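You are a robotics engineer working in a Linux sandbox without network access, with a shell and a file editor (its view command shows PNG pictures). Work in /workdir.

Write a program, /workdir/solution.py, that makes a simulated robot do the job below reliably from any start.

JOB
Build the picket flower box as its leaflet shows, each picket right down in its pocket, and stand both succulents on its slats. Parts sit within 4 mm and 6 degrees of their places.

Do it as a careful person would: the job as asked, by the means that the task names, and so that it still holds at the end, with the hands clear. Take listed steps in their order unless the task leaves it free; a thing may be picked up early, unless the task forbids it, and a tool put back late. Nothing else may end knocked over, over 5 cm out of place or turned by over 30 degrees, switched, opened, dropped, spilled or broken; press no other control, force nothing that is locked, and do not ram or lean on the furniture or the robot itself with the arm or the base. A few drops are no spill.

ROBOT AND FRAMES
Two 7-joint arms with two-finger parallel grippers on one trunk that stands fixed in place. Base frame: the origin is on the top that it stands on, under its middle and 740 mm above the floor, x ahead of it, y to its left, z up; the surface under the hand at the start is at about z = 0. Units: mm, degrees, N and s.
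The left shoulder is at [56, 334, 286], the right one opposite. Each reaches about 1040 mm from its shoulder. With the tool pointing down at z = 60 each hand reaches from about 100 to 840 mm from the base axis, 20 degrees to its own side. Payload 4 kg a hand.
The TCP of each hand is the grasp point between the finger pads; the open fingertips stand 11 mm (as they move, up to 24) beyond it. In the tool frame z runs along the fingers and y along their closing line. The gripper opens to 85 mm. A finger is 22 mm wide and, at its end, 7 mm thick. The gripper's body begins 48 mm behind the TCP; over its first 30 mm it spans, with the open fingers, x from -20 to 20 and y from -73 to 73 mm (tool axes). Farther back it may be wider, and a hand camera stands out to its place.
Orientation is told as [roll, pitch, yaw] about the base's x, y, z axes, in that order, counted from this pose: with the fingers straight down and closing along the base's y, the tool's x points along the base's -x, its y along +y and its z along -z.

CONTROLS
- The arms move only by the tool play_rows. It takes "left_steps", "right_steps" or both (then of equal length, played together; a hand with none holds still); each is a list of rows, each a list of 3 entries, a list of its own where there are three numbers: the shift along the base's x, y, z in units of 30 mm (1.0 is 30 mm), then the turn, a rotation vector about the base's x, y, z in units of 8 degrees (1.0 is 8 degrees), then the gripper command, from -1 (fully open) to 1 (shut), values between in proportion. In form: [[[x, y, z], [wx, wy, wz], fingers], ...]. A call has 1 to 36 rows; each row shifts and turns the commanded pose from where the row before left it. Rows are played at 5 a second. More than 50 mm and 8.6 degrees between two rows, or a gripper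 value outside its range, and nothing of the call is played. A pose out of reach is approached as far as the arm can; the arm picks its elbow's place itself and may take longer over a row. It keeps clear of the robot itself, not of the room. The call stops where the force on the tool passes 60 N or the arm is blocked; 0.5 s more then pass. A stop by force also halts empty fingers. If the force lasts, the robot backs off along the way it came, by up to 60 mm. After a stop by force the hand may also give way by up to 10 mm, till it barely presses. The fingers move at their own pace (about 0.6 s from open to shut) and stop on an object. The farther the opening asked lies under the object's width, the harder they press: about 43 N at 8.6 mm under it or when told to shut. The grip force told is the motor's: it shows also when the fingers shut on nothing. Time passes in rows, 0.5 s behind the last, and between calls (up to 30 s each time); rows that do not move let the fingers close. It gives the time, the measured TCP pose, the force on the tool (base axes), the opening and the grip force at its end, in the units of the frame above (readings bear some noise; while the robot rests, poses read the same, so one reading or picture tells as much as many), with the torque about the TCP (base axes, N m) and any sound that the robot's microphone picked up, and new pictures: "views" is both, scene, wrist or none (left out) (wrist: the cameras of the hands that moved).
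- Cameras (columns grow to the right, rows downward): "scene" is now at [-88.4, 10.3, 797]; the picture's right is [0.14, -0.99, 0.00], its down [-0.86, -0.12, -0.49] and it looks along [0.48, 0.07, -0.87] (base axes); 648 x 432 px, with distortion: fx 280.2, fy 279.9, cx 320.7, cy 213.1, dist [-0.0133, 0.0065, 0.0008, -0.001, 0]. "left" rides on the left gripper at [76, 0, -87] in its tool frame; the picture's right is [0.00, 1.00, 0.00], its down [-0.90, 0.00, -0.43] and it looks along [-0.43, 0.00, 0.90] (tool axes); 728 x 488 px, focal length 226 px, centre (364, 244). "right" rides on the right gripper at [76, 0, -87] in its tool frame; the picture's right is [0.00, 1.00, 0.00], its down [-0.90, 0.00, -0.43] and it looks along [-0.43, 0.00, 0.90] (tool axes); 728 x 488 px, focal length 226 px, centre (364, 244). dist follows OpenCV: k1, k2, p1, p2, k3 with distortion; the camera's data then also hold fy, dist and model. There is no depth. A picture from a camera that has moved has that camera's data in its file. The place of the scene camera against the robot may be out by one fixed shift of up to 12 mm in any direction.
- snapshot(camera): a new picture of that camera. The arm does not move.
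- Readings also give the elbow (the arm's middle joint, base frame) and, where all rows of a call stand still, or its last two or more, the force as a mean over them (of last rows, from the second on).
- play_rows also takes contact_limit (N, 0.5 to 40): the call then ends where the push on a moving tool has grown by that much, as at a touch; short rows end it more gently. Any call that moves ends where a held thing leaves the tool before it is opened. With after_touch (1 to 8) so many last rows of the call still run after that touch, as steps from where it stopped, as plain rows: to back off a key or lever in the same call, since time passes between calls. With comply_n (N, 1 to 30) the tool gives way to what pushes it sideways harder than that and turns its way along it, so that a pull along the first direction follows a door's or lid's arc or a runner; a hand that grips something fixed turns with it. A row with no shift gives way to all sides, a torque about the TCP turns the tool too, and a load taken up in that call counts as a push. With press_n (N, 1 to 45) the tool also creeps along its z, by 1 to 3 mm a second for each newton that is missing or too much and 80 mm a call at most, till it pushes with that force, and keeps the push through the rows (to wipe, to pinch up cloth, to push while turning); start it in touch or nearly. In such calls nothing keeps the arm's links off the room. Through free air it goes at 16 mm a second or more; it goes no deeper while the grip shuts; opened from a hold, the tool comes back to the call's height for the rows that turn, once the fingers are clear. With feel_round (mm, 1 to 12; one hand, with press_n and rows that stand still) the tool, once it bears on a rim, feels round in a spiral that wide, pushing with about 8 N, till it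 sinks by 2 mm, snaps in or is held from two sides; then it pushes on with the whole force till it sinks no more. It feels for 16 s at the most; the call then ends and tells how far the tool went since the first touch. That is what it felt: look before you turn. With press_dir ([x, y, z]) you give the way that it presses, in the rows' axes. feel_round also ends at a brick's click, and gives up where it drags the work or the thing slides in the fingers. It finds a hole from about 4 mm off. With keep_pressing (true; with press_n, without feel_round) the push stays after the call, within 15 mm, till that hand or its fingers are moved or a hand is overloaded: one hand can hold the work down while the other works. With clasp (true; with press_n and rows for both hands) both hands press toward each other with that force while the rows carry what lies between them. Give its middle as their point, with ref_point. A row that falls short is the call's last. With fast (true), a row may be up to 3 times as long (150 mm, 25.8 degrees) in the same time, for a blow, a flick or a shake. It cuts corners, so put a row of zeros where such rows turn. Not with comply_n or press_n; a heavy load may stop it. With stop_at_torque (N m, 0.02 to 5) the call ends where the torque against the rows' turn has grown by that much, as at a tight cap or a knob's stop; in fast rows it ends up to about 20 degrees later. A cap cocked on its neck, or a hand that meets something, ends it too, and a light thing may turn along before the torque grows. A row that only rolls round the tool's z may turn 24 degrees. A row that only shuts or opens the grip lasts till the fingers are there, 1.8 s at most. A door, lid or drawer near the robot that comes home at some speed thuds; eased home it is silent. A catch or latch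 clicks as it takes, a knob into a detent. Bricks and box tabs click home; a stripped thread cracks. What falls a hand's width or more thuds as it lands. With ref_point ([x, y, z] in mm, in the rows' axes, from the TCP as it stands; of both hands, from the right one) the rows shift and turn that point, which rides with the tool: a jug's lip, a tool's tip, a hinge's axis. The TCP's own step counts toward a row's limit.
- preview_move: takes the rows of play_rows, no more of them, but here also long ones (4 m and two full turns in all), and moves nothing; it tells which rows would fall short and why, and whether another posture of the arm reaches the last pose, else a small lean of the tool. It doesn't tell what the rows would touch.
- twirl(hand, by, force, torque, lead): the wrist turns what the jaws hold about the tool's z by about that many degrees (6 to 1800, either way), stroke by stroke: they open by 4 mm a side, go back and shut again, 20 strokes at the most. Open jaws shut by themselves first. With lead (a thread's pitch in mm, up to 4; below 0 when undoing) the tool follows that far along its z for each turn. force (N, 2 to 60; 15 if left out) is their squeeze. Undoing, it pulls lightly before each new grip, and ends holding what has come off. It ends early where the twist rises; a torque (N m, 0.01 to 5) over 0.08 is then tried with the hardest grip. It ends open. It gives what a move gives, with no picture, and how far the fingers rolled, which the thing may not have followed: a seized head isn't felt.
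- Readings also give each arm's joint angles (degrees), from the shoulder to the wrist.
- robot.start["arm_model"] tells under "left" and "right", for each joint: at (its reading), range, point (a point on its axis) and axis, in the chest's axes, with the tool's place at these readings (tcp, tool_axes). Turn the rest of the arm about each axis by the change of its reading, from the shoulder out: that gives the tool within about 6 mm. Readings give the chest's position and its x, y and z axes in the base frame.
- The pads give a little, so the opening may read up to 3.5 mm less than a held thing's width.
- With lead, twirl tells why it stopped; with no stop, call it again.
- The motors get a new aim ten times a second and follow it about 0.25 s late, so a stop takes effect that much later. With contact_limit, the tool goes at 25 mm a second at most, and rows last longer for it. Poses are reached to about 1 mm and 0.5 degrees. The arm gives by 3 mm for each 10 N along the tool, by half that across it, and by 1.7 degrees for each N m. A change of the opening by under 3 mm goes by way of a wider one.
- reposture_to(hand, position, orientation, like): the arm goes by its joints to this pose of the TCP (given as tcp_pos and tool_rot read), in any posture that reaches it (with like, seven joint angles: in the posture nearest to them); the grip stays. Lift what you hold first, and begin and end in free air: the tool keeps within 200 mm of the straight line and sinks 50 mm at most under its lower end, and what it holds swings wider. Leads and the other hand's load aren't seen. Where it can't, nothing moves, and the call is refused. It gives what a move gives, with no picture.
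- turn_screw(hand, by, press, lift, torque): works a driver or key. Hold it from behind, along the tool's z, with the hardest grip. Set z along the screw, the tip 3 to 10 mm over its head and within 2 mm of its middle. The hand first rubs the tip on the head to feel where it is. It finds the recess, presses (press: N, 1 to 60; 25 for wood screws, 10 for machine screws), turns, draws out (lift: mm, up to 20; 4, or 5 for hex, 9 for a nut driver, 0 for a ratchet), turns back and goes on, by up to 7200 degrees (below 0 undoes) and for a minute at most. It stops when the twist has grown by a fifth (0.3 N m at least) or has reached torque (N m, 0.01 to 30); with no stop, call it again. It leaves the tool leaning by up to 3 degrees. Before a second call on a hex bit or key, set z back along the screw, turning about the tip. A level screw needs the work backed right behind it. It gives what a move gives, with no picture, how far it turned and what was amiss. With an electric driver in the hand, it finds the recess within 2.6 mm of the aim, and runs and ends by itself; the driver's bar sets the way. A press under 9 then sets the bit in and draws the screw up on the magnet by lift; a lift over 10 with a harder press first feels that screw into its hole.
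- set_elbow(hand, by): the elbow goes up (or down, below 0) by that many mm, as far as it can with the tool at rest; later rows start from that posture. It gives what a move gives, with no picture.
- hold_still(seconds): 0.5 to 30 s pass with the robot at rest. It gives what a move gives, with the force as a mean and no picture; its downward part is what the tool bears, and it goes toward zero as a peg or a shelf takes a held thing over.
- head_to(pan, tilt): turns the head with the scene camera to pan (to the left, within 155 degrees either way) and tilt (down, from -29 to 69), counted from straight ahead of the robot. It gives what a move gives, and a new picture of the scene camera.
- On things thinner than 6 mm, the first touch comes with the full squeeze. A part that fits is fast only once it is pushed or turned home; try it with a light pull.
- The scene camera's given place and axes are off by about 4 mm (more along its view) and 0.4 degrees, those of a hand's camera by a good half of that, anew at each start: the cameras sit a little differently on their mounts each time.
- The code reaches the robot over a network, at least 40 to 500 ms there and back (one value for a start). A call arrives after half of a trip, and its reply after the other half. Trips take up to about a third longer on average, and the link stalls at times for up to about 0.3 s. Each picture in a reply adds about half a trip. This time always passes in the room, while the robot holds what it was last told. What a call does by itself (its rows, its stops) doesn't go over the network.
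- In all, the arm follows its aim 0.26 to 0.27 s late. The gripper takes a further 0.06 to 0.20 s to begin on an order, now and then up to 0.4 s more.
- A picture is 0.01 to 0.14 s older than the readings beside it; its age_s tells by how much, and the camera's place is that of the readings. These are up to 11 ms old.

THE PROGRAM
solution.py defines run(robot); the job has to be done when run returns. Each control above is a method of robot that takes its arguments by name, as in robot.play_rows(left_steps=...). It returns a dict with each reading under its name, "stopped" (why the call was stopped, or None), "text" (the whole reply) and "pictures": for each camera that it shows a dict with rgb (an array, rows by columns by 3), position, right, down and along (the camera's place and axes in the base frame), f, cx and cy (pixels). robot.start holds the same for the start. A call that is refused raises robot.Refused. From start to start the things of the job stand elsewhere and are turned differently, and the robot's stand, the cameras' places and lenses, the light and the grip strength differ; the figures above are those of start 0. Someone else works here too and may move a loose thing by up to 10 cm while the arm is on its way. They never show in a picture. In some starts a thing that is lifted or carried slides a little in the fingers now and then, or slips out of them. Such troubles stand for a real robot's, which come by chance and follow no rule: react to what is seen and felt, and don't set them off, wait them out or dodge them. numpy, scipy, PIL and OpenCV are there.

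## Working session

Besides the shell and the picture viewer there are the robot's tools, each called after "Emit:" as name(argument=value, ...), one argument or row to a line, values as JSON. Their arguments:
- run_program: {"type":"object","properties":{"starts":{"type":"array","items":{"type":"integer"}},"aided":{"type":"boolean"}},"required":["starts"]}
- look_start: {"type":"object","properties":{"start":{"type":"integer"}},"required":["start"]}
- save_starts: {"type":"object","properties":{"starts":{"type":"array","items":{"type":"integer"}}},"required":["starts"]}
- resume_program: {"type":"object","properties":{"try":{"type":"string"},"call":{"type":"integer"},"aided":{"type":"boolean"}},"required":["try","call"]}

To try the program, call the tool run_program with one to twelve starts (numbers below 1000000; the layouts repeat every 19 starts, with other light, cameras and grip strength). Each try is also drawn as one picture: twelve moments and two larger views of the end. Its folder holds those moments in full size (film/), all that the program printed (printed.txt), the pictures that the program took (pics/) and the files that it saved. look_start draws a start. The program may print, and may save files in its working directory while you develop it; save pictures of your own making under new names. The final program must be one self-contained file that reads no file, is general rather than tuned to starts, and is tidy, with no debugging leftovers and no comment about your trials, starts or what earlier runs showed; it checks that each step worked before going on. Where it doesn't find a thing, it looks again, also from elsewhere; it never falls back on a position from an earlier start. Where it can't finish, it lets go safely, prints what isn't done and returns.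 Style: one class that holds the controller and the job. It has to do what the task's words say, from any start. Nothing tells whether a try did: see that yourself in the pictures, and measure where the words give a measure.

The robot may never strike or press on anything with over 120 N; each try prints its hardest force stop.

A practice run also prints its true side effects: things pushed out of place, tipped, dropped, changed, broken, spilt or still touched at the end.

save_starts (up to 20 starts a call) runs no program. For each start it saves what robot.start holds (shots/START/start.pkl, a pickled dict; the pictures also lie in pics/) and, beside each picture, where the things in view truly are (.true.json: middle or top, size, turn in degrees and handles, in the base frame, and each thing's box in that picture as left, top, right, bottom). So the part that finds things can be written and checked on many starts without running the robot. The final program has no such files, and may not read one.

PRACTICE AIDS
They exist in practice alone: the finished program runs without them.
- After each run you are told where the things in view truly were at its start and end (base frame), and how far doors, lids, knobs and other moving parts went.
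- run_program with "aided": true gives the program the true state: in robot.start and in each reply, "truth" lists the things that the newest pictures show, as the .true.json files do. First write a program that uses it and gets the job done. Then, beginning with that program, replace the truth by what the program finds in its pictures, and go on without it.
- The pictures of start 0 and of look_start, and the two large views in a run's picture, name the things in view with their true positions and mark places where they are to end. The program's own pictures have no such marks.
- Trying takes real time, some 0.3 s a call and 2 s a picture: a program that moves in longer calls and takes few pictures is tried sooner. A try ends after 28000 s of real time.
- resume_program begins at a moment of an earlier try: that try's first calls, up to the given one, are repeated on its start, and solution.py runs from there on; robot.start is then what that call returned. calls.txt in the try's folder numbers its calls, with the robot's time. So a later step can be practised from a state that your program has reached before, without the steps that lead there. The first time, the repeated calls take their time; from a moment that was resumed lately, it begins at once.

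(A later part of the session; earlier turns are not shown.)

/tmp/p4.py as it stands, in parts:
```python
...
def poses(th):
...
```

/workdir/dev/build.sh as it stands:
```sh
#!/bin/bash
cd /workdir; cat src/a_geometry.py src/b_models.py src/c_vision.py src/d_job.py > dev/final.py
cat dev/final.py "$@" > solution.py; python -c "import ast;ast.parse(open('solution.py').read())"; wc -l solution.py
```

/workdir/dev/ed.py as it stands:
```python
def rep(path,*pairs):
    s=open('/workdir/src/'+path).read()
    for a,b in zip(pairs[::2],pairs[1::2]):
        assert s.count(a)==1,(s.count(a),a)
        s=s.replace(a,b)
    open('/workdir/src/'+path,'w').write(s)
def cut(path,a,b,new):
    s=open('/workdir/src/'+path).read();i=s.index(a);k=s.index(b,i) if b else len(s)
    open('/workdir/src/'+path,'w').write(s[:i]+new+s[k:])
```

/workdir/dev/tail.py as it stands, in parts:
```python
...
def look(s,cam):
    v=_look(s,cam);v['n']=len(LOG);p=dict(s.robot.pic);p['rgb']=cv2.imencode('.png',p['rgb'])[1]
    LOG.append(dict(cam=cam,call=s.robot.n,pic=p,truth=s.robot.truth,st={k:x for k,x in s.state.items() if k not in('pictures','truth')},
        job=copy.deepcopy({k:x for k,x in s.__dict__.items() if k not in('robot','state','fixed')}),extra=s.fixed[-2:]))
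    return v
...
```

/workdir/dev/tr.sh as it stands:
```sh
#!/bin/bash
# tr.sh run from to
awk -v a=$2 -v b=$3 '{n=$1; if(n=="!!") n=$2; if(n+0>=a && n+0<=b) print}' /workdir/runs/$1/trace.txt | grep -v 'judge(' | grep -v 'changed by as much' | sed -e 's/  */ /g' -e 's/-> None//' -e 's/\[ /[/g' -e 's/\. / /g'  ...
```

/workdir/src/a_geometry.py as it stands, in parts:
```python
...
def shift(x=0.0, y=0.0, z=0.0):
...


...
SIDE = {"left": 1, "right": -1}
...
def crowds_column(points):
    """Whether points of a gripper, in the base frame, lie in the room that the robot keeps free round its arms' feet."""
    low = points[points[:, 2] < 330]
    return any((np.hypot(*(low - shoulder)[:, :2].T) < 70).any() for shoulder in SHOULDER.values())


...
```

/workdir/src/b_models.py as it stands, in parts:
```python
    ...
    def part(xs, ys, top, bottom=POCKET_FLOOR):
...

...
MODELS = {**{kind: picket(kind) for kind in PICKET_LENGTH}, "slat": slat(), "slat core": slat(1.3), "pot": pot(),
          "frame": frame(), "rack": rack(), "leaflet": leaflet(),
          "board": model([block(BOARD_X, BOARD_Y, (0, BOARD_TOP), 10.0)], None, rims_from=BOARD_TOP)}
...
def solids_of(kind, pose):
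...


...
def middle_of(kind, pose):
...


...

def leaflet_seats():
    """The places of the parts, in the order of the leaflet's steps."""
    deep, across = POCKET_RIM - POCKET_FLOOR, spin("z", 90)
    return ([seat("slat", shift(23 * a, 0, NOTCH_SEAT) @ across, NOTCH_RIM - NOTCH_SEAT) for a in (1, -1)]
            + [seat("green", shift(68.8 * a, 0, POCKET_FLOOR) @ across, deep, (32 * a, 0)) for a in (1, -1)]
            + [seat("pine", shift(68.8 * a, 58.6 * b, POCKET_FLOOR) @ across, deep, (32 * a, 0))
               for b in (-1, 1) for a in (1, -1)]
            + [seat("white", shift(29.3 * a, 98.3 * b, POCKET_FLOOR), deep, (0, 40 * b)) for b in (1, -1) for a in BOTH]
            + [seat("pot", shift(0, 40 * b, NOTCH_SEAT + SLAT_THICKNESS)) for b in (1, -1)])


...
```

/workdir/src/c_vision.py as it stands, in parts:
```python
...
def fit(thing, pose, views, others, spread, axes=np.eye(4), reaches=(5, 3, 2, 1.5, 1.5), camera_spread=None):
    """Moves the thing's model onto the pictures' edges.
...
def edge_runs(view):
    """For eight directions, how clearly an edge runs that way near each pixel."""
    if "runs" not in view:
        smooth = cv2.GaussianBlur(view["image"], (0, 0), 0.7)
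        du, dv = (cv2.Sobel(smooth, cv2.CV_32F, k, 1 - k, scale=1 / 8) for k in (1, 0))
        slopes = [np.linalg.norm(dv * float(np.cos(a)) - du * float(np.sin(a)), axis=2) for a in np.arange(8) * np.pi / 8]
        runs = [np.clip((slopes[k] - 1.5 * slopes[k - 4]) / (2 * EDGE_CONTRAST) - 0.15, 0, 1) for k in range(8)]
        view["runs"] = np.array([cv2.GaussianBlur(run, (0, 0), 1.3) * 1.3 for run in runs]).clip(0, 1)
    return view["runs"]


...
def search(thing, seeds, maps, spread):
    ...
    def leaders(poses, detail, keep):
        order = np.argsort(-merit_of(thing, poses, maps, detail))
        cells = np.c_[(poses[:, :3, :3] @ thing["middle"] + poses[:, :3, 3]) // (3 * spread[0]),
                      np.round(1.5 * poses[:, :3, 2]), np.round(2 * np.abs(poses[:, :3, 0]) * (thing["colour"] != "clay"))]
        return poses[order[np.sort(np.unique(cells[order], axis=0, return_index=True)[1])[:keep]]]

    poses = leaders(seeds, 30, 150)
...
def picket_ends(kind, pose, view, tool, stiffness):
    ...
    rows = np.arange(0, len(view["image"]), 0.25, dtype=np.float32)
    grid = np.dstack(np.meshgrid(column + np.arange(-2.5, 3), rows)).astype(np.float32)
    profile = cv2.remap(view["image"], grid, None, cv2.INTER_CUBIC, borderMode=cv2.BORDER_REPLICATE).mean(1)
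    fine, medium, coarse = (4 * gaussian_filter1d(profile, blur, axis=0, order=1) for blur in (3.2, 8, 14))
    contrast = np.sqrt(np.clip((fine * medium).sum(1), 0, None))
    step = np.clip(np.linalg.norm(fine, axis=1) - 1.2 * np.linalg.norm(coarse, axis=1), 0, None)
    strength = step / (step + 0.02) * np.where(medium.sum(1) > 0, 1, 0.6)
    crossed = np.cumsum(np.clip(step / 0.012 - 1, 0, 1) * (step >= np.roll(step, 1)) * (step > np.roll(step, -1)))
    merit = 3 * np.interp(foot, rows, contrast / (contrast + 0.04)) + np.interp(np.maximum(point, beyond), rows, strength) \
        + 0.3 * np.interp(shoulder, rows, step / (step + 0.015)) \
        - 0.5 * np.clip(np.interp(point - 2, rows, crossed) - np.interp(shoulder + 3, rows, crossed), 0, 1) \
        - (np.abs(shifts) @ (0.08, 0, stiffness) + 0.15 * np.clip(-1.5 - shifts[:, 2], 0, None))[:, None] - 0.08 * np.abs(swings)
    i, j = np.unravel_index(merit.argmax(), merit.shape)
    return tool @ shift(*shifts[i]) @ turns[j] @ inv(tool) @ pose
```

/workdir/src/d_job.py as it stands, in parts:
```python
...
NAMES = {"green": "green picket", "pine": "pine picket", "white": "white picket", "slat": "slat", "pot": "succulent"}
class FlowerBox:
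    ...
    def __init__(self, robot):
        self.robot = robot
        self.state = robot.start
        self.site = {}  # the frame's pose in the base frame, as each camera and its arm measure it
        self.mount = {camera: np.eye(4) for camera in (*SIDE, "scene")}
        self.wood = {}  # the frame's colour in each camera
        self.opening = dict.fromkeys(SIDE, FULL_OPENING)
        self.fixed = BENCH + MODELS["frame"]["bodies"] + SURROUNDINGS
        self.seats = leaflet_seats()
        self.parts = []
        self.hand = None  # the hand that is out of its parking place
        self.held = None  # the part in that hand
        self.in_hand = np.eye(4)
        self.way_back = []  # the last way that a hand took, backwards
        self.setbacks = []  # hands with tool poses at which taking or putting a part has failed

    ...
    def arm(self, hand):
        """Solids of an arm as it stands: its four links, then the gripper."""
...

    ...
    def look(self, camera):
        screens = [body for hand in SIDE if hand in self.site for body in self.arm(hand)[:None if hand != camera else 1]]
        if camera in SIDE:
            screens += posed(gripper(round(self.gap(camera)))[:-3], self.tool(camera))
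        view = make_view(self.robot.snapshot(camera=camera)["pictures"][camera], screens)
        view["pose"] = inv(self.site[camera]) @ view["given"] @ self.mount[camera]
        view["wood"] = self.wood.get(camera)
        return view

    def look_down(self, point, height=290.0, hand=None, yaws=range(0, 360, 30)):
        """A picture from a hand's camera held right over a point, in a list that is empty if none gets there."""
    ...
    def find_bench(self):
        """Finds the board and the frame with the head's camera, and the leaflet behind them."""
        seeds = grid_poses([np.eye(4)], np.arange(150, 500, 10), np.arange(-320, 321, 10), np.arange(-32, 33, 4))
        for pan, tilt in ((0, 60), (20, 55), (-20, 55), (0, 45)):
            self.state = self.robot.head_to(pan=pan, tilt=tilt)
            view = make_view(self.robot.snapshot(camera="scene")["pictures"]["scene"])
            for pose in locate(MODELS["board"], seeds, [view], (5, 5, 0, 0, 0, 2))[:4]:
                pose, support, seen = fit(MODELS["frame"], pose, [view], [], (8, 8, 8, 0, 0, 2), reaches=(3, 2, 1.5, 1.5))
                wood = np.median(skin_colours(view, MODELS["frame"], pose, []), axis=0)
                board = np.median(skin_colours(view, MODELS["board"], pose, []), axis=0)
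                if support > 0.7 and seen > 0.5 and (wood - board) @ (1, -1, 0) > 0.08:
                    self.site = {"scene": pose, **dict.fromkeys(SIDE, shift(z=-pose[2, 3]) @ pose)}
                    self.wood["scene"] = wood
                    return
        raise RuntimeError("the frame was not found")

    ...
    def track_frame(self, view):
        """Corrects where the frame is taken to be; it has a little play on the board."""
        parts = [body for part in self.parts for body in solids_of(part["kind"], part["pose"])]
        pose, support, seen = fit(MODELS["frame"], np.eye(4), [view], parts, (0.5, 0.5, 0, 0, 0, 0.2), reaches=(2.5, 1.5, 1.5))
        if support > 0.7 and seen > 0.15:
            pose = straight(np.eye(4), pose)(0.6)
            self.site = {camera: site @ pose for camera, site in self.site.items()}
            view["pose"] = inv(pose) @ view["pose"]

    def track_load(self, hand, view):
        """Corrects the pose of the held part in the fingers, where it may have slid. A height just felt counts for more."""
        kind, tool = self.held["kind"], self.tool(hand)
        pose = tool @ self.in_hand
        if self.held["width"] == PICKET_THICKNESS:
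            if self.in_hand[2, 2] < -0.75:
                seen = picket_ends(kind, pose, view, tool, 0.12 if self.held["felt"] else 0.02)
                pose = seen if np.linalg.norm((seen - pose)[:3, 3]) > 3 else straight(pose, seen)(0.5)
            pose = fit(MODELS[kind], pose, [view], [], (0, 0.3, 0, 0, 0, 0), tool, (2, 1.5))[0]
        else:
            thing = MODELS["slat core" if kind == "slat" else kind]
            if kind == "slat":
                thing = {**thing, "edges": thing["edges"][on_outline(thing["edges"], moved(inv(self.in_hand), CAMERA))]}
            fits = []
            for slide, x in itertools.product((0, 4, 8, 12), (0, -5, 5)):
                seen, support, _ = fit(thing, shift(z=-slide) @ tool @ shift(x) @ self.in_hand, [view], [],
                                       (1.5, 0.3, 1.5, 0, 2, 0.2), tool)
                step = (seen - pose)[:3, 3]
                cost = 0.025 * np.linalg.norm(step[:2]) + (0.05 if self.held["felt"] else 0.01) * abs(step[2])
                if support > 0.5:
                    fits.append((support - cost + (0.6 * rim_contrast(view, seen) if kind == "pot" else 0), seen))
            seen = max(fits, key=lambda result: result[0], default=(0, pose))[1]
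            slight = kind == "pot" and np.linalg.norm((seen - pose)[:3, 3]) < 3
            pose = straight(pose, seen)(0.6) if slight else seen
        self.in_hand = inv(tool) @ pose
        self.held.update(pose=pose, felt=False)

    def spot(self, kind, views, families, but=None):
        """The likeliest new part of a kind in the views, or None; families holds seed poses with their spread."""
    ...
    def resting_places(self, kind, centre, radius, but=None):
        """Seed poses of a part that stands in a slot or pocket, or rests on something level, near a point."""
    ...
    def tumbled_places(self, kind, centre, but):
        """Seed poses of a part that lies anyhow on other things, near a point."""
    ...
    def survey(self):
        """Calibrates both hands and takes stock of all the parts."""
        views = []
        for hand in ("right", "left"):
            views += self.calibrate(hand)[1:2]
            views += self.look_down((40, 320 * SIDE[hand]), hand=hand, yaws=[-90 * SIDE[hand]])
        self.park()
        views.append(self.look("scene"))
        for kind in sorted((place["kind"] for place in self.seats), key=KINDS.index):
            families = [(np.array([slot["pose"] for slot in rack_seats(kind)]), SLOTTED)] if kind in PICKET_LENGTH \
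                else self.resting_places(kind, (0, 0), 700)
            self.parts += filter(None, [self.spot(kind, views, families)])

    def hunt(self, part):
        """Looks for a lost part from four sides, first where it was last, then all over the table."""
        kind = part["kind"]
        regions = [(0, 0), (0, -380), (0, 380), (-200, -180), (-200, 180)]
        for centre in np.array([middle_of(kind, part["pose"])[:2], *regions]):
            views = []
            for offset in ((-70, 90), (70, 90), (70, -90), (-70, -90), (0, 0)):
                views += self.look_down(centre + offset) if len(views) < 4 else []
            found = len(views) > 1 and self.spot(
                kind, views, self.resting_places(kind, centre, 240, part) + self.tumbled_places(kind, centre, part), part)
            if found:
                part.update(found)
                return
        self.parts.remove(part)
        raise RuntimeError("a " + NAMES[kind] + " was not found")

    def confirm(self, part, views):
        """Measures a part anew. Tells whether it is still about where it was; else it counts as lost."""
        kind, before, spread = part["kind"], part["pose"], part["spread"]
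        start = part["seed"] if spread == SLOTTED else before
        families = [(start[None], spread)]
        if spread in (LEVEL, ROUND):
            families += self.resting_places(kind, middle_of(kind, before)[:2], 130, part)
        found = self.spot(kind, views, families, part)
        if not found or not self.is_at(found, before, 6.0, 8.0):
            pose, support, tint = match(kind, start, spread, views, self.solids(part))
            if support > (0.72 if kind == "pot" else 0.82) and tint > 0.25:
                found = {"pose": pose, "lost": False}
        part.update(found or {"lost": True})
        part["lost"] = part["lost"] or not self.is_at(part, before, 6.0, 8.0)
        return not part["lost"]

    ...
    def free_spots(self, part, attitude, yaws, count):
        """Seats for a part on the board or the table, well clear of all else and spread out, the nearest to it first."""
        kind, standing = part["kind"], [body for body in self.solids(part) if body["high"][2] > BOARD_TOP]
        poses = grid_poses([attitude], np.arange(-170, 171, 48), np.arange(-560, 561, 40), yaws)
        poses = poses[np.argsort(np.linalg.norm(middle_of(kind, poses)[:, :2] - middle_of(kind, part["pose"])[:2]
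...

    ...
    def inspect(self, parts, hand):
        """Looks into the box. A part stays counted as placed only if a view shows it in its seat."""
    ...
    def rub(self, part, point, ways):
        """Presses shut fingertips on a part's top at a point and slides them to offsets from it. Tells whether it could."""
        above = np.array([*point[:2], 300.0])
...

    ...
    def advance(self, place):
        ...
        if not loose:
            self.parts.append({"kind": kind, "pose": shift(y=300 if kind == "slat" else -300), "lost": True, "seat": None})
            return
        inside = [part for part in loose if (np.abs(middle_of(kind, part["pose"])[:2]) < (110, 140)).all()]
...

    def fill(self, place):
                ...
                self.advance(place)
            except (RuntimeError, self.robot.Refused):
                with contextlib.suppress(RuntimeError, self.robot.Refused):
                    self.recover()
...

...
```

```bash
cd /workdir && cat > /tmp/e5.py <<'E'
exec(open('/workdir/dev/ed.py').read())
rep('a_geometry.py','''    """Whether points of a gripper, in the base frame, lie in the room that the robot keeps free round its arms' feet."""''',
'''    """Whether points of a gripper, in the base frame, lie in the room kept free round the arms' feet."""''')
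rep('c_vision.py','''        slopes = [np.linalg.norm(dv * float(np.cos(a)) - du * float(np.sin(a)), axis=2) for a in np.arange(8) * np.pi / 8]
''','''        slopes = [np.linalg.norm(dv * float(np.cos(angle)) - du * float(np.sin(angle)), axis=2)
                  for angle in np.arange(8) * np.pi / 8]
''','''                      np.round(1.5 * poses[:, :3, 2]), np.round(2 * np.abs(poses[:, :3, 0]) * (thing["colour"] != "clay"))]
''','''                      np.round(1.5 * poses[:, :3, 2]),
                      np.round(2 * np.abs(poses[:, :3, 0]) * (thing["colour"] != "clay"))]
''')
cut('c_vision.py','    merit = 3 * np.interp(foot','    i, j = np.unravel','''    slide_cost = np.abs(shifts) @ (0.08, 0, stiffness) + 0.15 * np.clip(-1.5 - shifts[:, 2], 0, None)
    merit = (3 * np.interp(foot, rows, contrast / (contrast + 0.04))
             + np.interp(np.maximum(point, beyond), rows, strength)
             + 0.3 * np.interp(shoulder, rows, step / (step + 0.015))
             - 0.5 * np.clip(np.interp(point - 2, rows, crossed) - np.interp(shoulder + 3, rows, crossed), 0, 1)
             - slide_cost[:, None] - 0.08 * np.abs(swings))
''')
rep('d_job.py','''        screens = [body for hand in SIDE if hand in self.site for body in self.arm(hand)[:None if hand != camera else 1]]
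''','''        """A new view from a camera, posed in the frame's coordinates."""
        screens = [body for hand in SIDE for body in self.arm(hand)[:1 if hand == camera else None]]
''','''                pose, support, seen = fit(MODELS["frame"], pose, [view], [], (8, 8, 8, 0, 0, 2), reaches=(3, 2, 1.5, 1.5))
''','''                pose, support, seen = fit(MODELS["frame"], pose, [view], [], (8, 8, 8, 0, 0, 2),
                                          reaches=(3, 2, 1.5, 1.5))
''','''        pose, support, seen = fit(MODELS["frame"], np.eye(4), [view], parts, (0.5, 0.5, 0, 0, 0, 0.2), reaches=(2.5, 1.5, 1.5))
''','''        pose, support, seen = fit(MODELS["frame"], np.eye(4), [view], parts, (0.5, 0.5, 0, 0, 0, 0.2),
                                  reaches=(2.5, 1.5, 1.5))
''','''        """Corrects the pose of the held part in the fingers, where it may have slid. A height just felt counts for more."""''',
'''        """Corrects the held part's pose in the fingers, where it may have slid. A height just felt counts for more."""''',
'''        """Seats for a part on the board or the table, well clear of all else and spread out, the nearest to it first."""''',
'''        """Seats for a part on the board or the table, well clear of all else and spread out, the nearest first."""''',
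'''        """Presses shut fingertips on a part's top at a point and slides them to offsets from it. Tells whether it could."""''',
'''        """Presses shut fingertips on a part at a point and slides them to offsets from it; tells whether it could."""''',
'''            self.parts.append({"kind": kind, "pose": shift(y=300 if kind == "slat" else -300), "lost": True, "seat": None})
''','''            self.parts.append(missing(kind))
''','''            self.parts += filter(None, [self.spot(kind, views, families)])
''','''            self.parts.append(self.spot(kind, views, families) or missing(kind))
''','''        parts = [body for part in self.parts for body in solids_of(part["kind"], part["pose"])]
''','''        parts = [body for part in self.parts if not part["lost"] for body in solids_of(part["kind"], part["pose"])]
''')
cut('d_job.py','    def hunt(self, part):','    def confirm(self','''    def hunt(self, part):
        """Looks for a lost part from four sides, first where it was last, then all over the table."""
        kind = part["kind"]
        last = middle_of(kind, part["pose"])[:2]
        regions = np.array([(0, 0), (0, -380), (0, 380), (-200, -180), (-200, 180)])
        for centre in [last, *regions[np.linalg.norm(regions - last, axis=1) > 10]]:
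            views = []
            for offset in ((-70, 90), (70, 90), (70, -90), (-70, -90), (0, 0)):
                views += self.look_down(centre + offset) if len(views) < 4 else []
            families = self.resting_places(kind, centre, 240, part) + self.tumbled_places(kind, centre, part)
            found = len(views) > 1 and self.spot(kind, views, families, part)
            if found:
                part.update(found)
                return
        self.parts = [other for other in self.parts if other is not part]
        raise RuntimeError("a " + NAMES[kind] + " was not found")

''')
rep('b_models.py','''def leaflet_seats():''','''def missing(kind):
    """A part that has yet to be found."""
    return {"kind": kind, "pose": np.eye(4), "lost": True, "seat": None}


def leaflet_seats():''')
E
python /tmp/e5.py; awk 'length>120 {print FILENAME":"FNR": "$0}' src/*.py; grep -n "self.look(\"scene\")\|def find_bench" -A1 src/d_job.py | head -20; grep -n "inspect(self.parts" src/d_job.py
```

```text
224:    def find_bench(self):
225-        """Finds the board and the frame with the head's camera, and the leaflet behind them."""
--
244:        pose = locate(MODELS["leaflet"], seeds, [self.look("scene")], (2, 3, 0, 0, 0, 1))[0]
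245-        post = posed([turned([(50, 0), (50, 900)], spacing=30.0)], inv(self.site["scene"]))
--
374:        views.append(self.look("scene"))
375-        for kind in sorted((place["kind"] for place in self.seats), key=KINDS.index):
895:            self.inspect(self.parts, self.hand)
```

```bash
cd /workdir && python - <<'E'
exec(open('/workdir/dev/ed.py').read())
s=open('src/d_job.py').read()
print(s.count('(RuntimeError, self.robot.Refused)'))
s=s.replace('except (RuntimeError, self.robot.Refused)','except self.troubles').replace('contextlib.suppress(RuntimeError, self.robot.Refused)','contextlib.suppress(*self.troubles)')
open('src/d_job.py','w').write(s)
rep('d_job.py','''        self.state = robot.start
''','''        self.troubles = (RuntimeError, ValueError, robot.Refused)
        self.state = robot.start
''','''"""Finds the board and the frame with the head's camera, and the leaflet behind them."""''','''"""Finds the board and the frame on it with the head's camera."""''',
'self.inspect(self.parts, self.hand)','self.inspect([part for part in self.parts if part["seat"]], self.hand)')
rep('../dev/tail.py',"not in('robot','state','fixed')","not in('robot','state','fixed','troubles')")
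E
grep -n "troubles" src/d_job.py; dev/build.sh dev/tail.py
```

```text
4
22:        self.troubles = (RuntimeError, ValueError, robot.Refused)
875:            except self.troubles:
876:                with contextlib.suppress(*self.troubles):
899:        except self.troubles as trouble:
902:            with contextlib.suppress(*self.troubles):
1847 solution.py
```

Emit:
run_program(
  starts=[54,73,45,50,46,43],
)

```text
start 54: the program ran to its end; ended at 1091 s after 443 calls; force stops 0; side effects: none; picture: runs/018_start54/film.png
truly, at the start (base frame, mm): pot slat middle [330.0, 395.0, 19.0], turned 0.0 degrees; potted succulent middle [150.0, -277.0, 26.0], turned 93.0 degrees; pot slat middle [330.0, 335.0, 19.0], turned 0.0 degrees; potted succulent middle [377.0, -367.0, 26.0], turned -4.0 degrees; tall green picket middle [476.0, 255.0, 97.0], turned -90.0 degrees; tall green picket middle [476.0, -155.0, 97.0], turned -90.0 degrees; bare pine picket middle [418.0, 255.0, 83.0], turned -90.0 degrees; bare pine picket middle [418.0, -155.0, 83.0], turned -90.0 degrees; bare pine picket middle [302.0, 255.0, 83.0], turned -90.0 degrees; bare pine picket middle [360.0, -155.0, 83.0], turned -90.0 degrees; short white picket middle [244.0, 255.0, 70.0], turned -90.0 degrees; short white picket middle [360.0, 255.0, 70.0], turned -90.0 degrees; short white picket middle [244.0, -155.0, 70.0], turned -90.0 degrees; short white picket middle [302.0, -155.0, 70.0], turned -90.0 degrees; flower box frame middle [315.0, 50.0, 43.0], turned -90.0 degrees; picket board middle [360.0, 50.0, 19.0], turned -90.0 degrees
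truly, at the end (base frame, mm): pot slat middle [339.0, 49.0, 73.0], turned -90.0 degrees; potted succulent middle [316.0, 11.0, 116.0], turned -56.0 degrees; pot slat middle [293.0, 50.0, 73.0], turned 90.0 degrees; potted succulent middle [315.0, 91.0, 116.0], turned -102.0 degrees; tall green picket middle [385.0, 50.0, 107.0], turned 90.0 degrees; tall green picket middle [246.0, 50.0, 107.0], turned 90.0 degrees; bare pine picket middle [385.0, 109.0, 93.0], turned 90.0 degrees; bare pine picket middle [246.0, -9.0, 93.0], turned -90.0 degrees; bare pine picket middle [248.0, 110.0, 93.0], turned 90.0 degrees; bare pine picket middle [384.0, -9.0, 93.0], turned -90.0 degrees; short white picket middle [345.0, -48.0, 80.0], turned 180.0 degrees; short white picket middle [287.0, 149.0, 80.0], turned 0.0 degrees; short white picket middle [286.0, -48.0, 80.0], turned 0.0 degrees; short white picket middle [346.0, 148.0, 80.0], turned 0.0 degrees
 60 detour(<slat [ 14.2 285.1 12. 0. 0. 0.2] L>, seat(slat [-23. 0. 66.])) -> move(left <slat [ 14.2 285.1 12. 0. 0. 0.2] L> cost 
 394 detour(<pot [-130.9 -331.3 19.6 -111.9 5.1 135.7] L>, seat(pot [ 0. -40. 80.])) -> move(left <pot [-130.9 -331.3 19.6 -111.9 
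calls 443 clock 1091.2 probes 17

start 73: the program ran to its end; ended at 1405 s after 502 calls; force stops 0; side effects: none; picture: runs/018_start73/film.png
truly, at the start (base frame, mm): pot slat middle [330.0, 395.0, 19.0], turned 0.0 degrees; potted succulent middle [150.0, -277.0, 26.0], turned 93.0 degrees; pot slat middle [330.0, 335.0, 19.0], turned 0.0 degrees; potted succulent middle [377.0, -367.0, 26.0], turned -4.0 degrees; tall green picket middle [476.0, 255.0, 97.0], turned -90.0 degrees; tall green picket middle [476.0, -155.0, 97.0], turned -90.0 degrees; bare pine picket middle [418.0, 255.0, 83.0], turned -90.0 degrees; bare pine picket middle [418.0, -155.0, 83.0], turned -90.0 degrees; bare pine picket middle [302.0, 255.0, 83.0], turned -90.0 degrees; bare pine picket middle [360.0, -155.0, 83.0], turned -90.0 degrees; short white picket middle [244.0, 255.0, 70.0], turned -90.0 degrees; short white picket middle [360.0, 255.0, 70.0], turned -90.0 degrees; short white picket middle [244.0, -155.0, 70.0], turned -90.0 degrees; short white picket middle [302.0, -155.0, 70.0], turned -90.0 degrees; flower box frame middle [315.0, 50.0, 43.0], turned -90.0 degrees; picket board middle [360.0, 50.0, 19.0], turned -90.0 degrees
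truly, at the end (base frame, mm): pot slat middle [339.0, 51.0, 73.0], turned 90.0 degrees; potted succulent middle [316.0, 10.0, 116.0], turned -57.0 degrees; pot slat middle [292.0, 50.0, 73.0], turned -90.0 degrees; potted succulent middle [315.0, 90.0, 116.0], turned -101.0 degrees; tall green picket middle [384.0, 50.0, 107.0], turned 90.0 degrees; tall green picket middle [246.0, 50.0, 107.0], turned -90.0 degrees; bare pine picket middle [384.0, 108.0, 93.0], turned 90.0 degrees; bare pine picket middle [246.0, -9.0, 93.0], turned -90.0 degrees; bare pine picket middle [247.0, 108.0, 93.0], turned 90.0 degrees; bare pine picket middle [384.0, -9.0, 93.0], turned -90.0 degrees; short white picket middle [285.0, -48.0, 80.0], turned 0.0 degrees; short white picket middle [286.0, 148.0, 80.0], turned 0.0 degrees; short white picket middle [344.0, 148.0, 80.0], turned 0.0 degrees; short white picket middle [345.0, -48.0, 80.0], turned 180.0 degrees
 38 pick(move(left <slat [ 14.3 345.1 12. 0. 0. 0.2] L> cost 142 grip [ 2.2 -0. 28.3 -179. 0. 18.8] open 46/37 to [ 23. -0. 66. 0.
 41 hunt(<slat [ 86.2 330.1 12. 0. 0. -0.5] L LOST>) -> None <slat [ 86.5 330.6 12. 0. 0. -0.2] L> cpu12
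60 STOP stopped in row 10 (left hand): the held thing left the tool; the commanded pose is now the
60 travel RAISED the part slipped out of the fingers
 60 hunt(<slat [ 85.3 329.8 200.6 -0.2 -0.3 -0.4] L LOST>) -> None <slat [ 93.4 325.2 12. 0. 0. 7.1] L> cpu12
 94 detour(<slat [ 14.6 285. 12. 0. 0. 0. ] L>, seat(slat [-23. 0. 66.])) -> move(left <slat [ 14.6 285. 12. 0. 0. 0. ] L> cost 15
352 STOP stopped in row 18 (right hand): the held thing left the tool; the commanded pose is now th
352 travel RAISED the part slipped out of the fingers
 352 hunt(<white [ -29.4 -138.7 186.5 -0.3 -0. -179.9] S LOST>) -> None <white [ -25.8 -128.8 44. 90. -0.2 -0.2] L> cpu25
 391 detour(<white [ -25.8 -128.8 44. 90. -0.2 -0.2] L>, seat(white [ 29.3 -98.3 22. ])) -> move(left <white [ -25.8 -128.8 44. 90
 458 detour(<pot [-130.6 -330.5 19.6 -112.1 4.7 136. ] L>, seat(pot [ 0. -40. 80.])) -> move(left <pot [-130.6 -330.5 19.6 -112.1 
calls 502 clock 1404.7 probes 17

start 45: the program ran to its end; ended at 1053 s after 451 calls; force stops 0; side effects: none; picture: runs/018_start45/film.png
truly, at the start (base frame, mm): pot slat middle [330.0, 295.0, 19.0], turned 0.0 degrees; potted succulent middle [241.0, -341.0, 48.0], turned -129.0 degrees; pot slat middle [330.0, 235.0, 19.0], turned 0.0 degrees; potted succulent middle [431.0, -468.0, 26.0], turned -162.0 degrees; tall green picket middle [476.0, 155.0, 97.0], turned -90.0 degrees; tall green picket middle [476.0, -255.0, 97.0], turned -90.0 degrees; bare pine picket middle [418.0, 155.0, 83.0], turned -90.0 degrees; bare pine picket middle [418.0, -255.0, 83.0], turned -90.0 degrees; bare pine picket middle [302.0, 155.0, 83.0], turned -90.0 degrees; bare pine picket middle [360.0, -255.0, 83.0], turned -90.0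 degrees; short white picket middle [244.0, 155.0, 70.0], turned -90.0 degrees; short white picket middle [360.0, 155.0, 70.0], turned -90.0 degrees; short white picket middle [244.0, -255.0, 70.0], turned -90.0 degrees; short white picket middle [302.0, -255.0, 70.0], turned -90.0 degrees; flower box leaflet middle [643.0, -19.0, 133.0], turned -90.0 degrees; flower box frame middle [315.0, -50.0, 43.0], turned -90.0 degrees
truly, at the end (base frame, mm): pot slat middle [291.0, -48.0, 73.0], turned -90.0 degrees; potted succulent middle [315.0, -10.0, 116.0], turned -158.0 degrees; pot slat middle [339.0, -50.0, 73.0], turned 90.0 degrees; potted succulent middle [315.0, -89.0, 116.0], turned -64.0 degrees; tall green picket middle [246.0, -50.0, 107.0], turned -90.0 degrees; tall green picket middle [384.0, -50.0, 107.0], turned -90.0 degrees; bare pine picket middle [383.0, 9.0, 93.0], turned -90.0 degrees; bare pine picket middle [246.0, -108.0, 93.0], turned 90.0 degrees; bare pine picket middle [246.0, 10.0, 93.0], turned 90.0 degrees; bare pine picket middle [384.0, -108.0, 93.0], turned 90.0 degrees; short white picket middle [344.0, 48.0, 80.0], turned -180.0 degrees; short white picket middle [285.0, 49.0, 80.0], turned -180.0 degrees; short white picket middle [285.0, -148.0, 80.0], turned 0.0 degrees; short white picket middle [345.0, -148.0, 80.0], turned 0.0 degrees

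calls 451 clock 1053.1 probes 18

start 50: the program ran to its end; ended at 1187 s after 427 calls; force stops 0; side effects: none; picture: runs/018_start50/film.png
truly, at the start (base frame, mm): pot slat middle [330.0, 245.0, 19.0], turned 0.0 degrees; potted succulent middle [141.0, -395.0, 26.0], turned 87.0 degrees; pot slat middle [330.0, 185.0, 19.0], turned 0.0 degrees; potted succulent middle [367.0, -378.0, 48.0], turned -178.0 degrees; tall green picket middle [476.0, 105.0, 97.0], turned -90.0 degrees; tall green picket middle [476.0, -305.0, 97.0], turned -90.0 degrees; bare pine picket middle [418.0, 105.0, 83.0], turned -90.0 degrees; bare pine picket middle [418.0, -305.0, 83.0], turned -90.0 degrees; bare pine picket middle [302.0, 105.0, 83.0], turned -90.0 degrees; bare pine picket middle [360.0, -305.0, 83.0], turned -90.0 degrees; short white picket middle [244.0, 105.0, 70.0], turned -90.0 degrees; short white picket middle [360.0, 105.0, 70.0], turned -90.0 degrees; short white picket middle [244.0, -305.0, 70.0], turned -90.0 degrees; short white picket middle [302.0, -305.0, 70.0], turned -90.0 degrees; flower box leaflet middle [639.0, -71.0, 133.0], turned -92.0 degrees; flower box frame middle [315.0, -100.0, 43.0], turned -90.0 degrees
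truly, at the end (base frame, mm): pot slat middle [293.0, -100.0, 73.0], turned 90.0 degrees; potted succulent middle [316.0, -140.0, 116.0], turned 56.0 degrees; pot slat middle [339.0, -100.0, 73.0], turned 90.0 degrees; potted succulent middle [316.0, -59.0, 116.0], turned -178.0 degrees; tall green picket middle [247.0, -99.0, 107.0], turned 90.0 degrees; tall green picket middle [384.0, -99.0, 107.0], turned -90.0 degrees; bare pine picket middle [247.0, -41.0, 93.0], turned 90.0 degrees; bare pine picket middle [384.0, -158.0, 93.0], turned -90.0 degrees; bare pine picket middle [385.0, -40.0, 93.0], turned 90.0 degrees; bare pine picket middle [247.0, -158.0, 93.0], turned 90.0 degrees; short white picket middle [345.0, -1.0, 80.0], turned -180.0 degrees; short white picket middle [287.0, -1.0, 80.0], turned -180.0 degrees; short white picket middle [345.0, -197.0, 80.0], turned 0.0 degrees; short white picket middle [286.0, -197.0, 80.0], turned 180.0 degrees
 384 detour(<pot [-139. -292.7 19.6 112.3 4.2 -136.3] L>, seat(pot [ 0. -40. 80.])) -> move(right <pot [-139. -292.7 19.6 112.3 4.
calls 427 clock 1186.3 probes 16

start 46: the program ran to its end; ended at 1144 s after 402 calls; force stops 0; side effects: none; picture: runs/018_start46/film.png
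truly, at the start (base frame, mm): pot slat middle [280.0, 345.0, 19.0], turned 0.0 degrees; potted succulent middle [200.0, -297.0, 48.0], turned -55.0 degrees; pot slat middle [280.0, 285.0, 19.0], turned 0.0 degrees; potted succulent middle [384.0, -322.0, 48.0], turned 149.0 degrees; tall green picket middle [426.0, 205.0, 97.0], turned -90.0 degrees; tall green picket middle [426.0, -205.0, 97.0], turned -90.0 degrees; bare pine picket middle [368.0, 205.0, 83.0], turned -90.0 degrees; bare pine picket middle [368.0, -205.0, 83.0], turned -90.0 degrees; bare pine picket middle [252.0, 205.0, 83.0], turned -90.0 degrees; bare pine picket middle [310.0, -205.0, 83.0], turned -90.0 degrees; short white picket middle [194.0, 205.0, 70.0], turned -90.0 degrees; short white picket middle [310.0, 205.0, 70.0], turned -90.0 degrees; short white picket middle [194.0, -205.0, 70.0], turned -90.0 degrees; short white picket middle [252.0, -205.0, 70.0], turned -90.0 degrees; flower box leaflet middle [580.0, 0.0, 133.0], turned -90.0 degrees; flower box frame middle [265.0, 0.0, 43.0], turned -90.0 degrees
truly, at the end (base frame, mm): pot slat middle [242.0, 0.0, 73.0], turned -90.0 degrees; potted succulent middle [265.0, 41.0, 116.0], turned -55.0 degrees; pot slat middle [289.0, 2.0, 73.0], turned 90.0 degrees; potted succulent middle [265.0, -40.0, 116.0], turned 119.0 degrees; tall green picket middle [334.0, 1.0, 107.0], turned -90.0 degrees; tall green picket middle [196.0, 1.0, 107.0], turned 90.0 degrees; bare pine picket middle [333.0, 59.0, 93.0], turned -90.0 degrees; bare pine picket middle [333.0, -57.0, 93.0], turned 90.0 degrees; bare pine picket middle [196.0, 59.0, 93.0], turned -90.0 degrees; bare pine picket middle [196.0, -58.0, 93.0], turned 90.0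 degrees; short white picket middle [236.0, 99.0, 80.0], turned -180.0 degrees; short white picket middle [295.0, 99.0, 80.0], turned 0.0 degrees; short white picket middle [295.0, -97.0, 80.0], turned 0.0 degrees; short white picket middle [237.0, -97.0, 80.0], turned 0.0 degrees
 89 is_seated(<slat [-23. 0. 66. -0. -0. -90.] S seated>, [view15]) -> False 
calls 402 clock 1143.0 probes 14

start 43: the program ran to its end; ended at 1046 s after 421 calls; force stops 0; side effects: none; picture: runs/018_start43/film.png
truly, at the start (base frame, mm): pot slat middle [330.0, 295.0, 19.0], turned 0.0 degrees; potted succulent middle [258.0, -334.0, 48.0], turned -155.0 degrees; pot slat middle [330.0, 235.0, 19.0], turned 0.0 degrees; potted succulent middle [393.0, -324.0, 48.0], turned 178.0 degrees; tall green picket middle [476.0, 155.0, 97.0], turned -90.0 degrees; tall green picket middle [476.0, -255.0, 97.0], turned -90.0 degrees; bare pine picket middle [418.0, 155.0, 83.0], turned -90.0 degrees; bare pine picket middle [418.0, -255.0, 83.0], turned -90.0 degrees; bare pine picket middle [302.0, 155.0, 83.0], turned -90.0 degrees; bare pine picket middle [360.0, -255.0, 83.0], turned -90.0 degrees; short white picket middle [244.0, 155.0, 70.0], turned -90.0 degrees; short white picket middle [360.0, 155.0, 70.0], turned -90.0 degrees; short white picket middle [244.0, -255.0, 70.0], turned -90.0 degrees; short white picket middle [302.0, -255.0, 70.0], turned -90.0 degrees; flower box leaflet middle [642.0, 29.0, 133.0], turned -92.0 degrees; flower box frame middle [315.0, -50.0, 43.0], turned -90.0 degrees
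truly, at the end (base frame, mm): pot slat middle [291.0, -50.0, 73.0], turned -90.0 degrees; potted succulent middle [315.0, -91.0, 116.0], turned -4.0 degrees; pot slat middle [338.0, -51.0, 73.0], turned 90.0 degrees; potted succulent middle [315.0, -11.0, 116.0], turned -47.0 degrees; tall green picket middle [383.0, -50.0, 107.0], turned 90.0 degrees; tall green picket middle [246.0, -51.0, 107.0], turned -90.0 degrees; bare pine picket middle [383.0, 9.0, 93.0], turned 90.0 degrees; bare pine picket middle [383.0, -109.0, 93.0], turned 90.0 degrees; bare pine picket middle [245.0, 8.0, 93.0], turned -90.0 degrees; bare pine picket middle [245.0, -108.0, 93.0], turned -90.0 degrees; short white picket middle [344.0, 48.0, 80.0], turned -180.0 degrees; short white picket middle [284.0, 48.0, 80.0], turned 0.0 degrees; short white picket middle [285.0, -148.0, 80.0], turned 0.0 degrees; short white picket middle [344.0, -149.0, 80.0], turned 0.0 degrees

calls 421 clock 1045.3 probes 14
```

View /workdir/runs/018_start73/film.png

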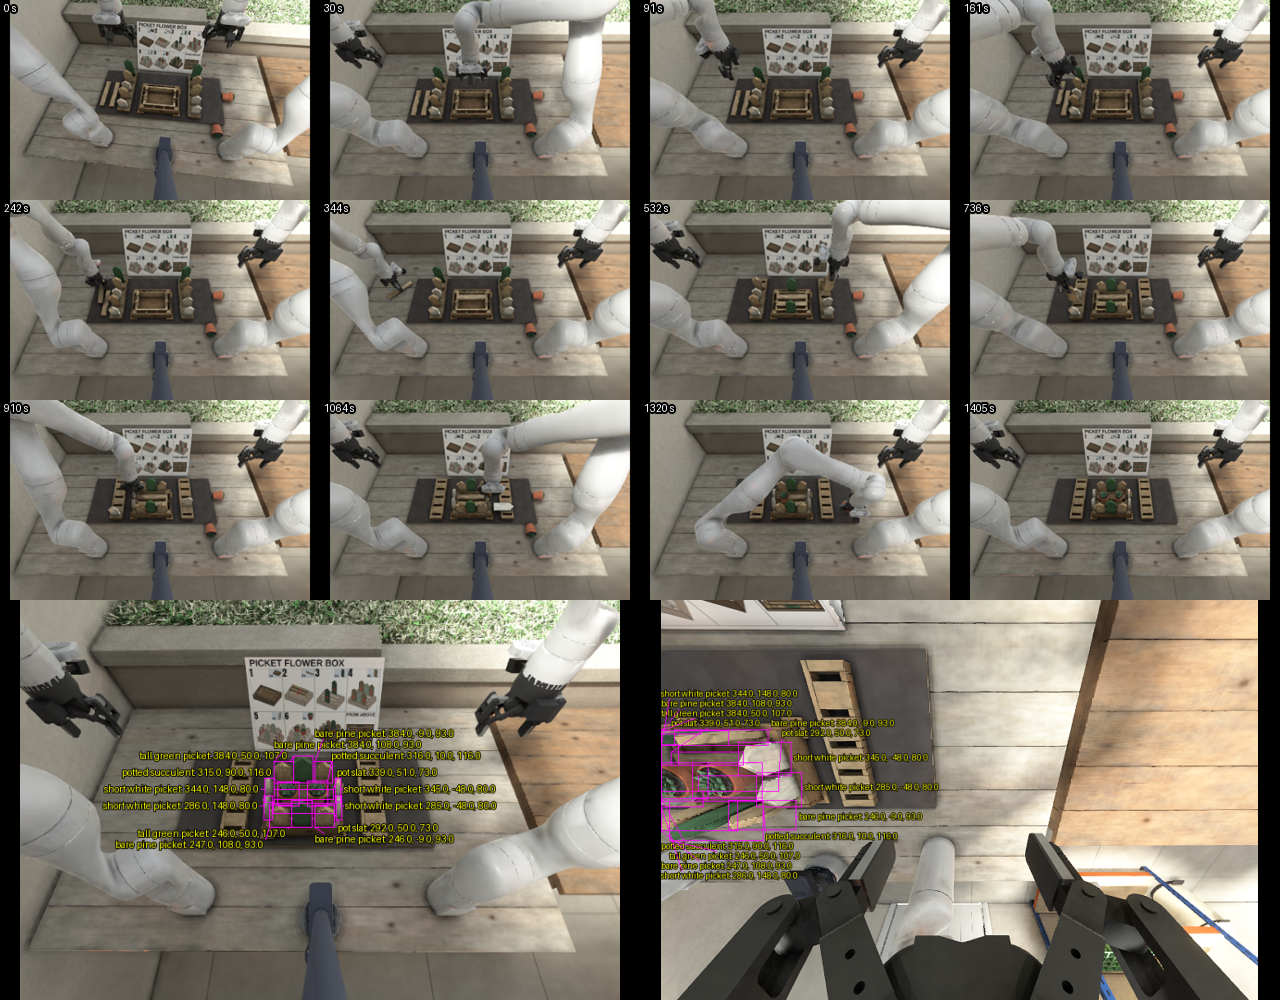

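```bash
cd /workdir; ls runs/018_start73/film | head -20; dev/tr.sh 018_start73 345 430 180 | grep -v 'travel\|spot(\|track_frame\|reposture\|plain_g\|sink' | head -40
```

```text
00_0s.png
01_30s.png
02_91s.png
03_161s.png
04_242s.png
05_344s.png
06_532s.png
07_736s.png
08_910s.png
09_1064s.png
10_1320s.png
11_1405s.png
 345 confirm(<white [-13.6 -204.5 12 0.5 0.3 90.1] S>, [view53]) -> True <white [-12.6 -204 12 0.3 0 89.9] S>
 350 put(right, seat(white [-29.3 -98.3 22 ]), [-29.3 -98.3 22 0 0 -180 ]) RAISED the part slipped out of the fingers
 !! 352 play_rows ['heard: thud', 'stopped in row 18 (right hand): the held thing left the tool; the commanded pose is now the measured one']
 352 recover()  
 352 hunt(<white [-29.4 -138.7 186.5 -0.3 0 -179.9] S LOST>)  <white [-25.8 -128.8 44 90 -0.2 -0.2] L> cpu25
 364 pick(move(right <white [-70.7 204.4 12 -0.7 0.1 90.1] S> cost 43 grip [0 0 94 -180 0 0] open 30/30 to [-29.3 -98.3 22 0 0 180 ])) -> True gap 11.9
 367 confirm(<white [-70.7 204.4 12 -0.7 0.1 90.1] S>, [view58]) -> True <white [-71.1 204.4 12 -0.3 0.2 90.4] S>
 370 put(right, seat(white [-29.3 -98.3 22 ]), [-29.3 -98.3 22 0 0 180 ]) -> True 
 373 track_load(right, view59)  [-0.7 -0.1 92.5 -180 0 -0.1]
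 386 release(right, 30.00)  
 388 inspect([<white [-29.3 -98.3 22 0 0 180 ] S seated>], right)  
 391 is_seated(<white [-29.3 -98.3 22 0 0 180 ] S seated>, [view60]) -> True 
391 fill(seat(white [29.3 -98.3 22 ]))  cpu11
 391 detour(<white [-25.8 -128.8 44 90 -0.2 -0.2] L>, seat(white [29.3 -98.3 22 ])) -> move(left <white [-25.8 -128.8 44 90 -0.2 -0.2] L> cost 196 grip [-68.6 0 38.3 -80.2 80.2 -61
 391 pick(move(left <white [-25.8 -128.8 44 90 -0.2 -0.2] L> cost 196 grip [-68.6 0 38.3 -80.2 80.2 -61.5] open 68/68 to [-26 -320 12 0 0 -45])) -> True gap 50.2
 398 confirm(<white [-25.8 -128.8 44 90 -0.2 -0.2] L>, [view61]) -> True <white [-25.9 -128.1 44 90 0.2 0.2] L>
 401 put(left, seat(white [-26 -320 12]), [-26 -320 12 0 0 -45]) -> True 
 404 track_load(left, view62)  [-67.6 0.1 39.7 -81.2 81 -60.7]
 407 release(left, 68.00)  
 410 confirm(<white [-26 -320 12 0 0 -45] L>, [view63]) -> True <white [-24.5 -319.6 12 0 0 135.7] L>
 410 pick(move(right <white [-24.5 -319.6 12 0 0 135.7] L> cost 56 grip [0 0 94 -180 0 0] open 30/30 to [29.3 -98.3 22 0 0 0 ])) -> True gap 12.0
 416 confirm(<white [-24.5 -319.6 12 0 0 135.7] L>, [view64]) -> True <white [-25.2 -320.5 12 0 0 135 ] L>
 420 put(right, seat(white [29.3 -98.3 22 ]), [29.3 -98.3 22 0 0 0 ]) -> True 
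 423 track_load(right, view65)  [1.1 -0.1 94.5 -180 0 0.9]
```

```bash
cd /workdir; cat dev/build.sh; wc -l src/*.py dev/tail.py solution.py; ls runs | tail -5
```

```text
#!/bin/bash
cd /workdir; cat src/a_geometry.py src/b_models.py src/c_vision.py src/d_job.py > dev/final.py
cat dev/final.py "$@" > solution.py; python -c "import ast;ast.parse(open('solution.py').read())"; wc -l solution.py
   297 src/a_geometry.py
   217 src/b_models.py
   346 src/c_vision.py
   910 src/d_job.py
    77 dev/tail.py
  1847 solution.py
  3694 total
018_start45
018_start46
018_start50
018_start54
018_start73
```

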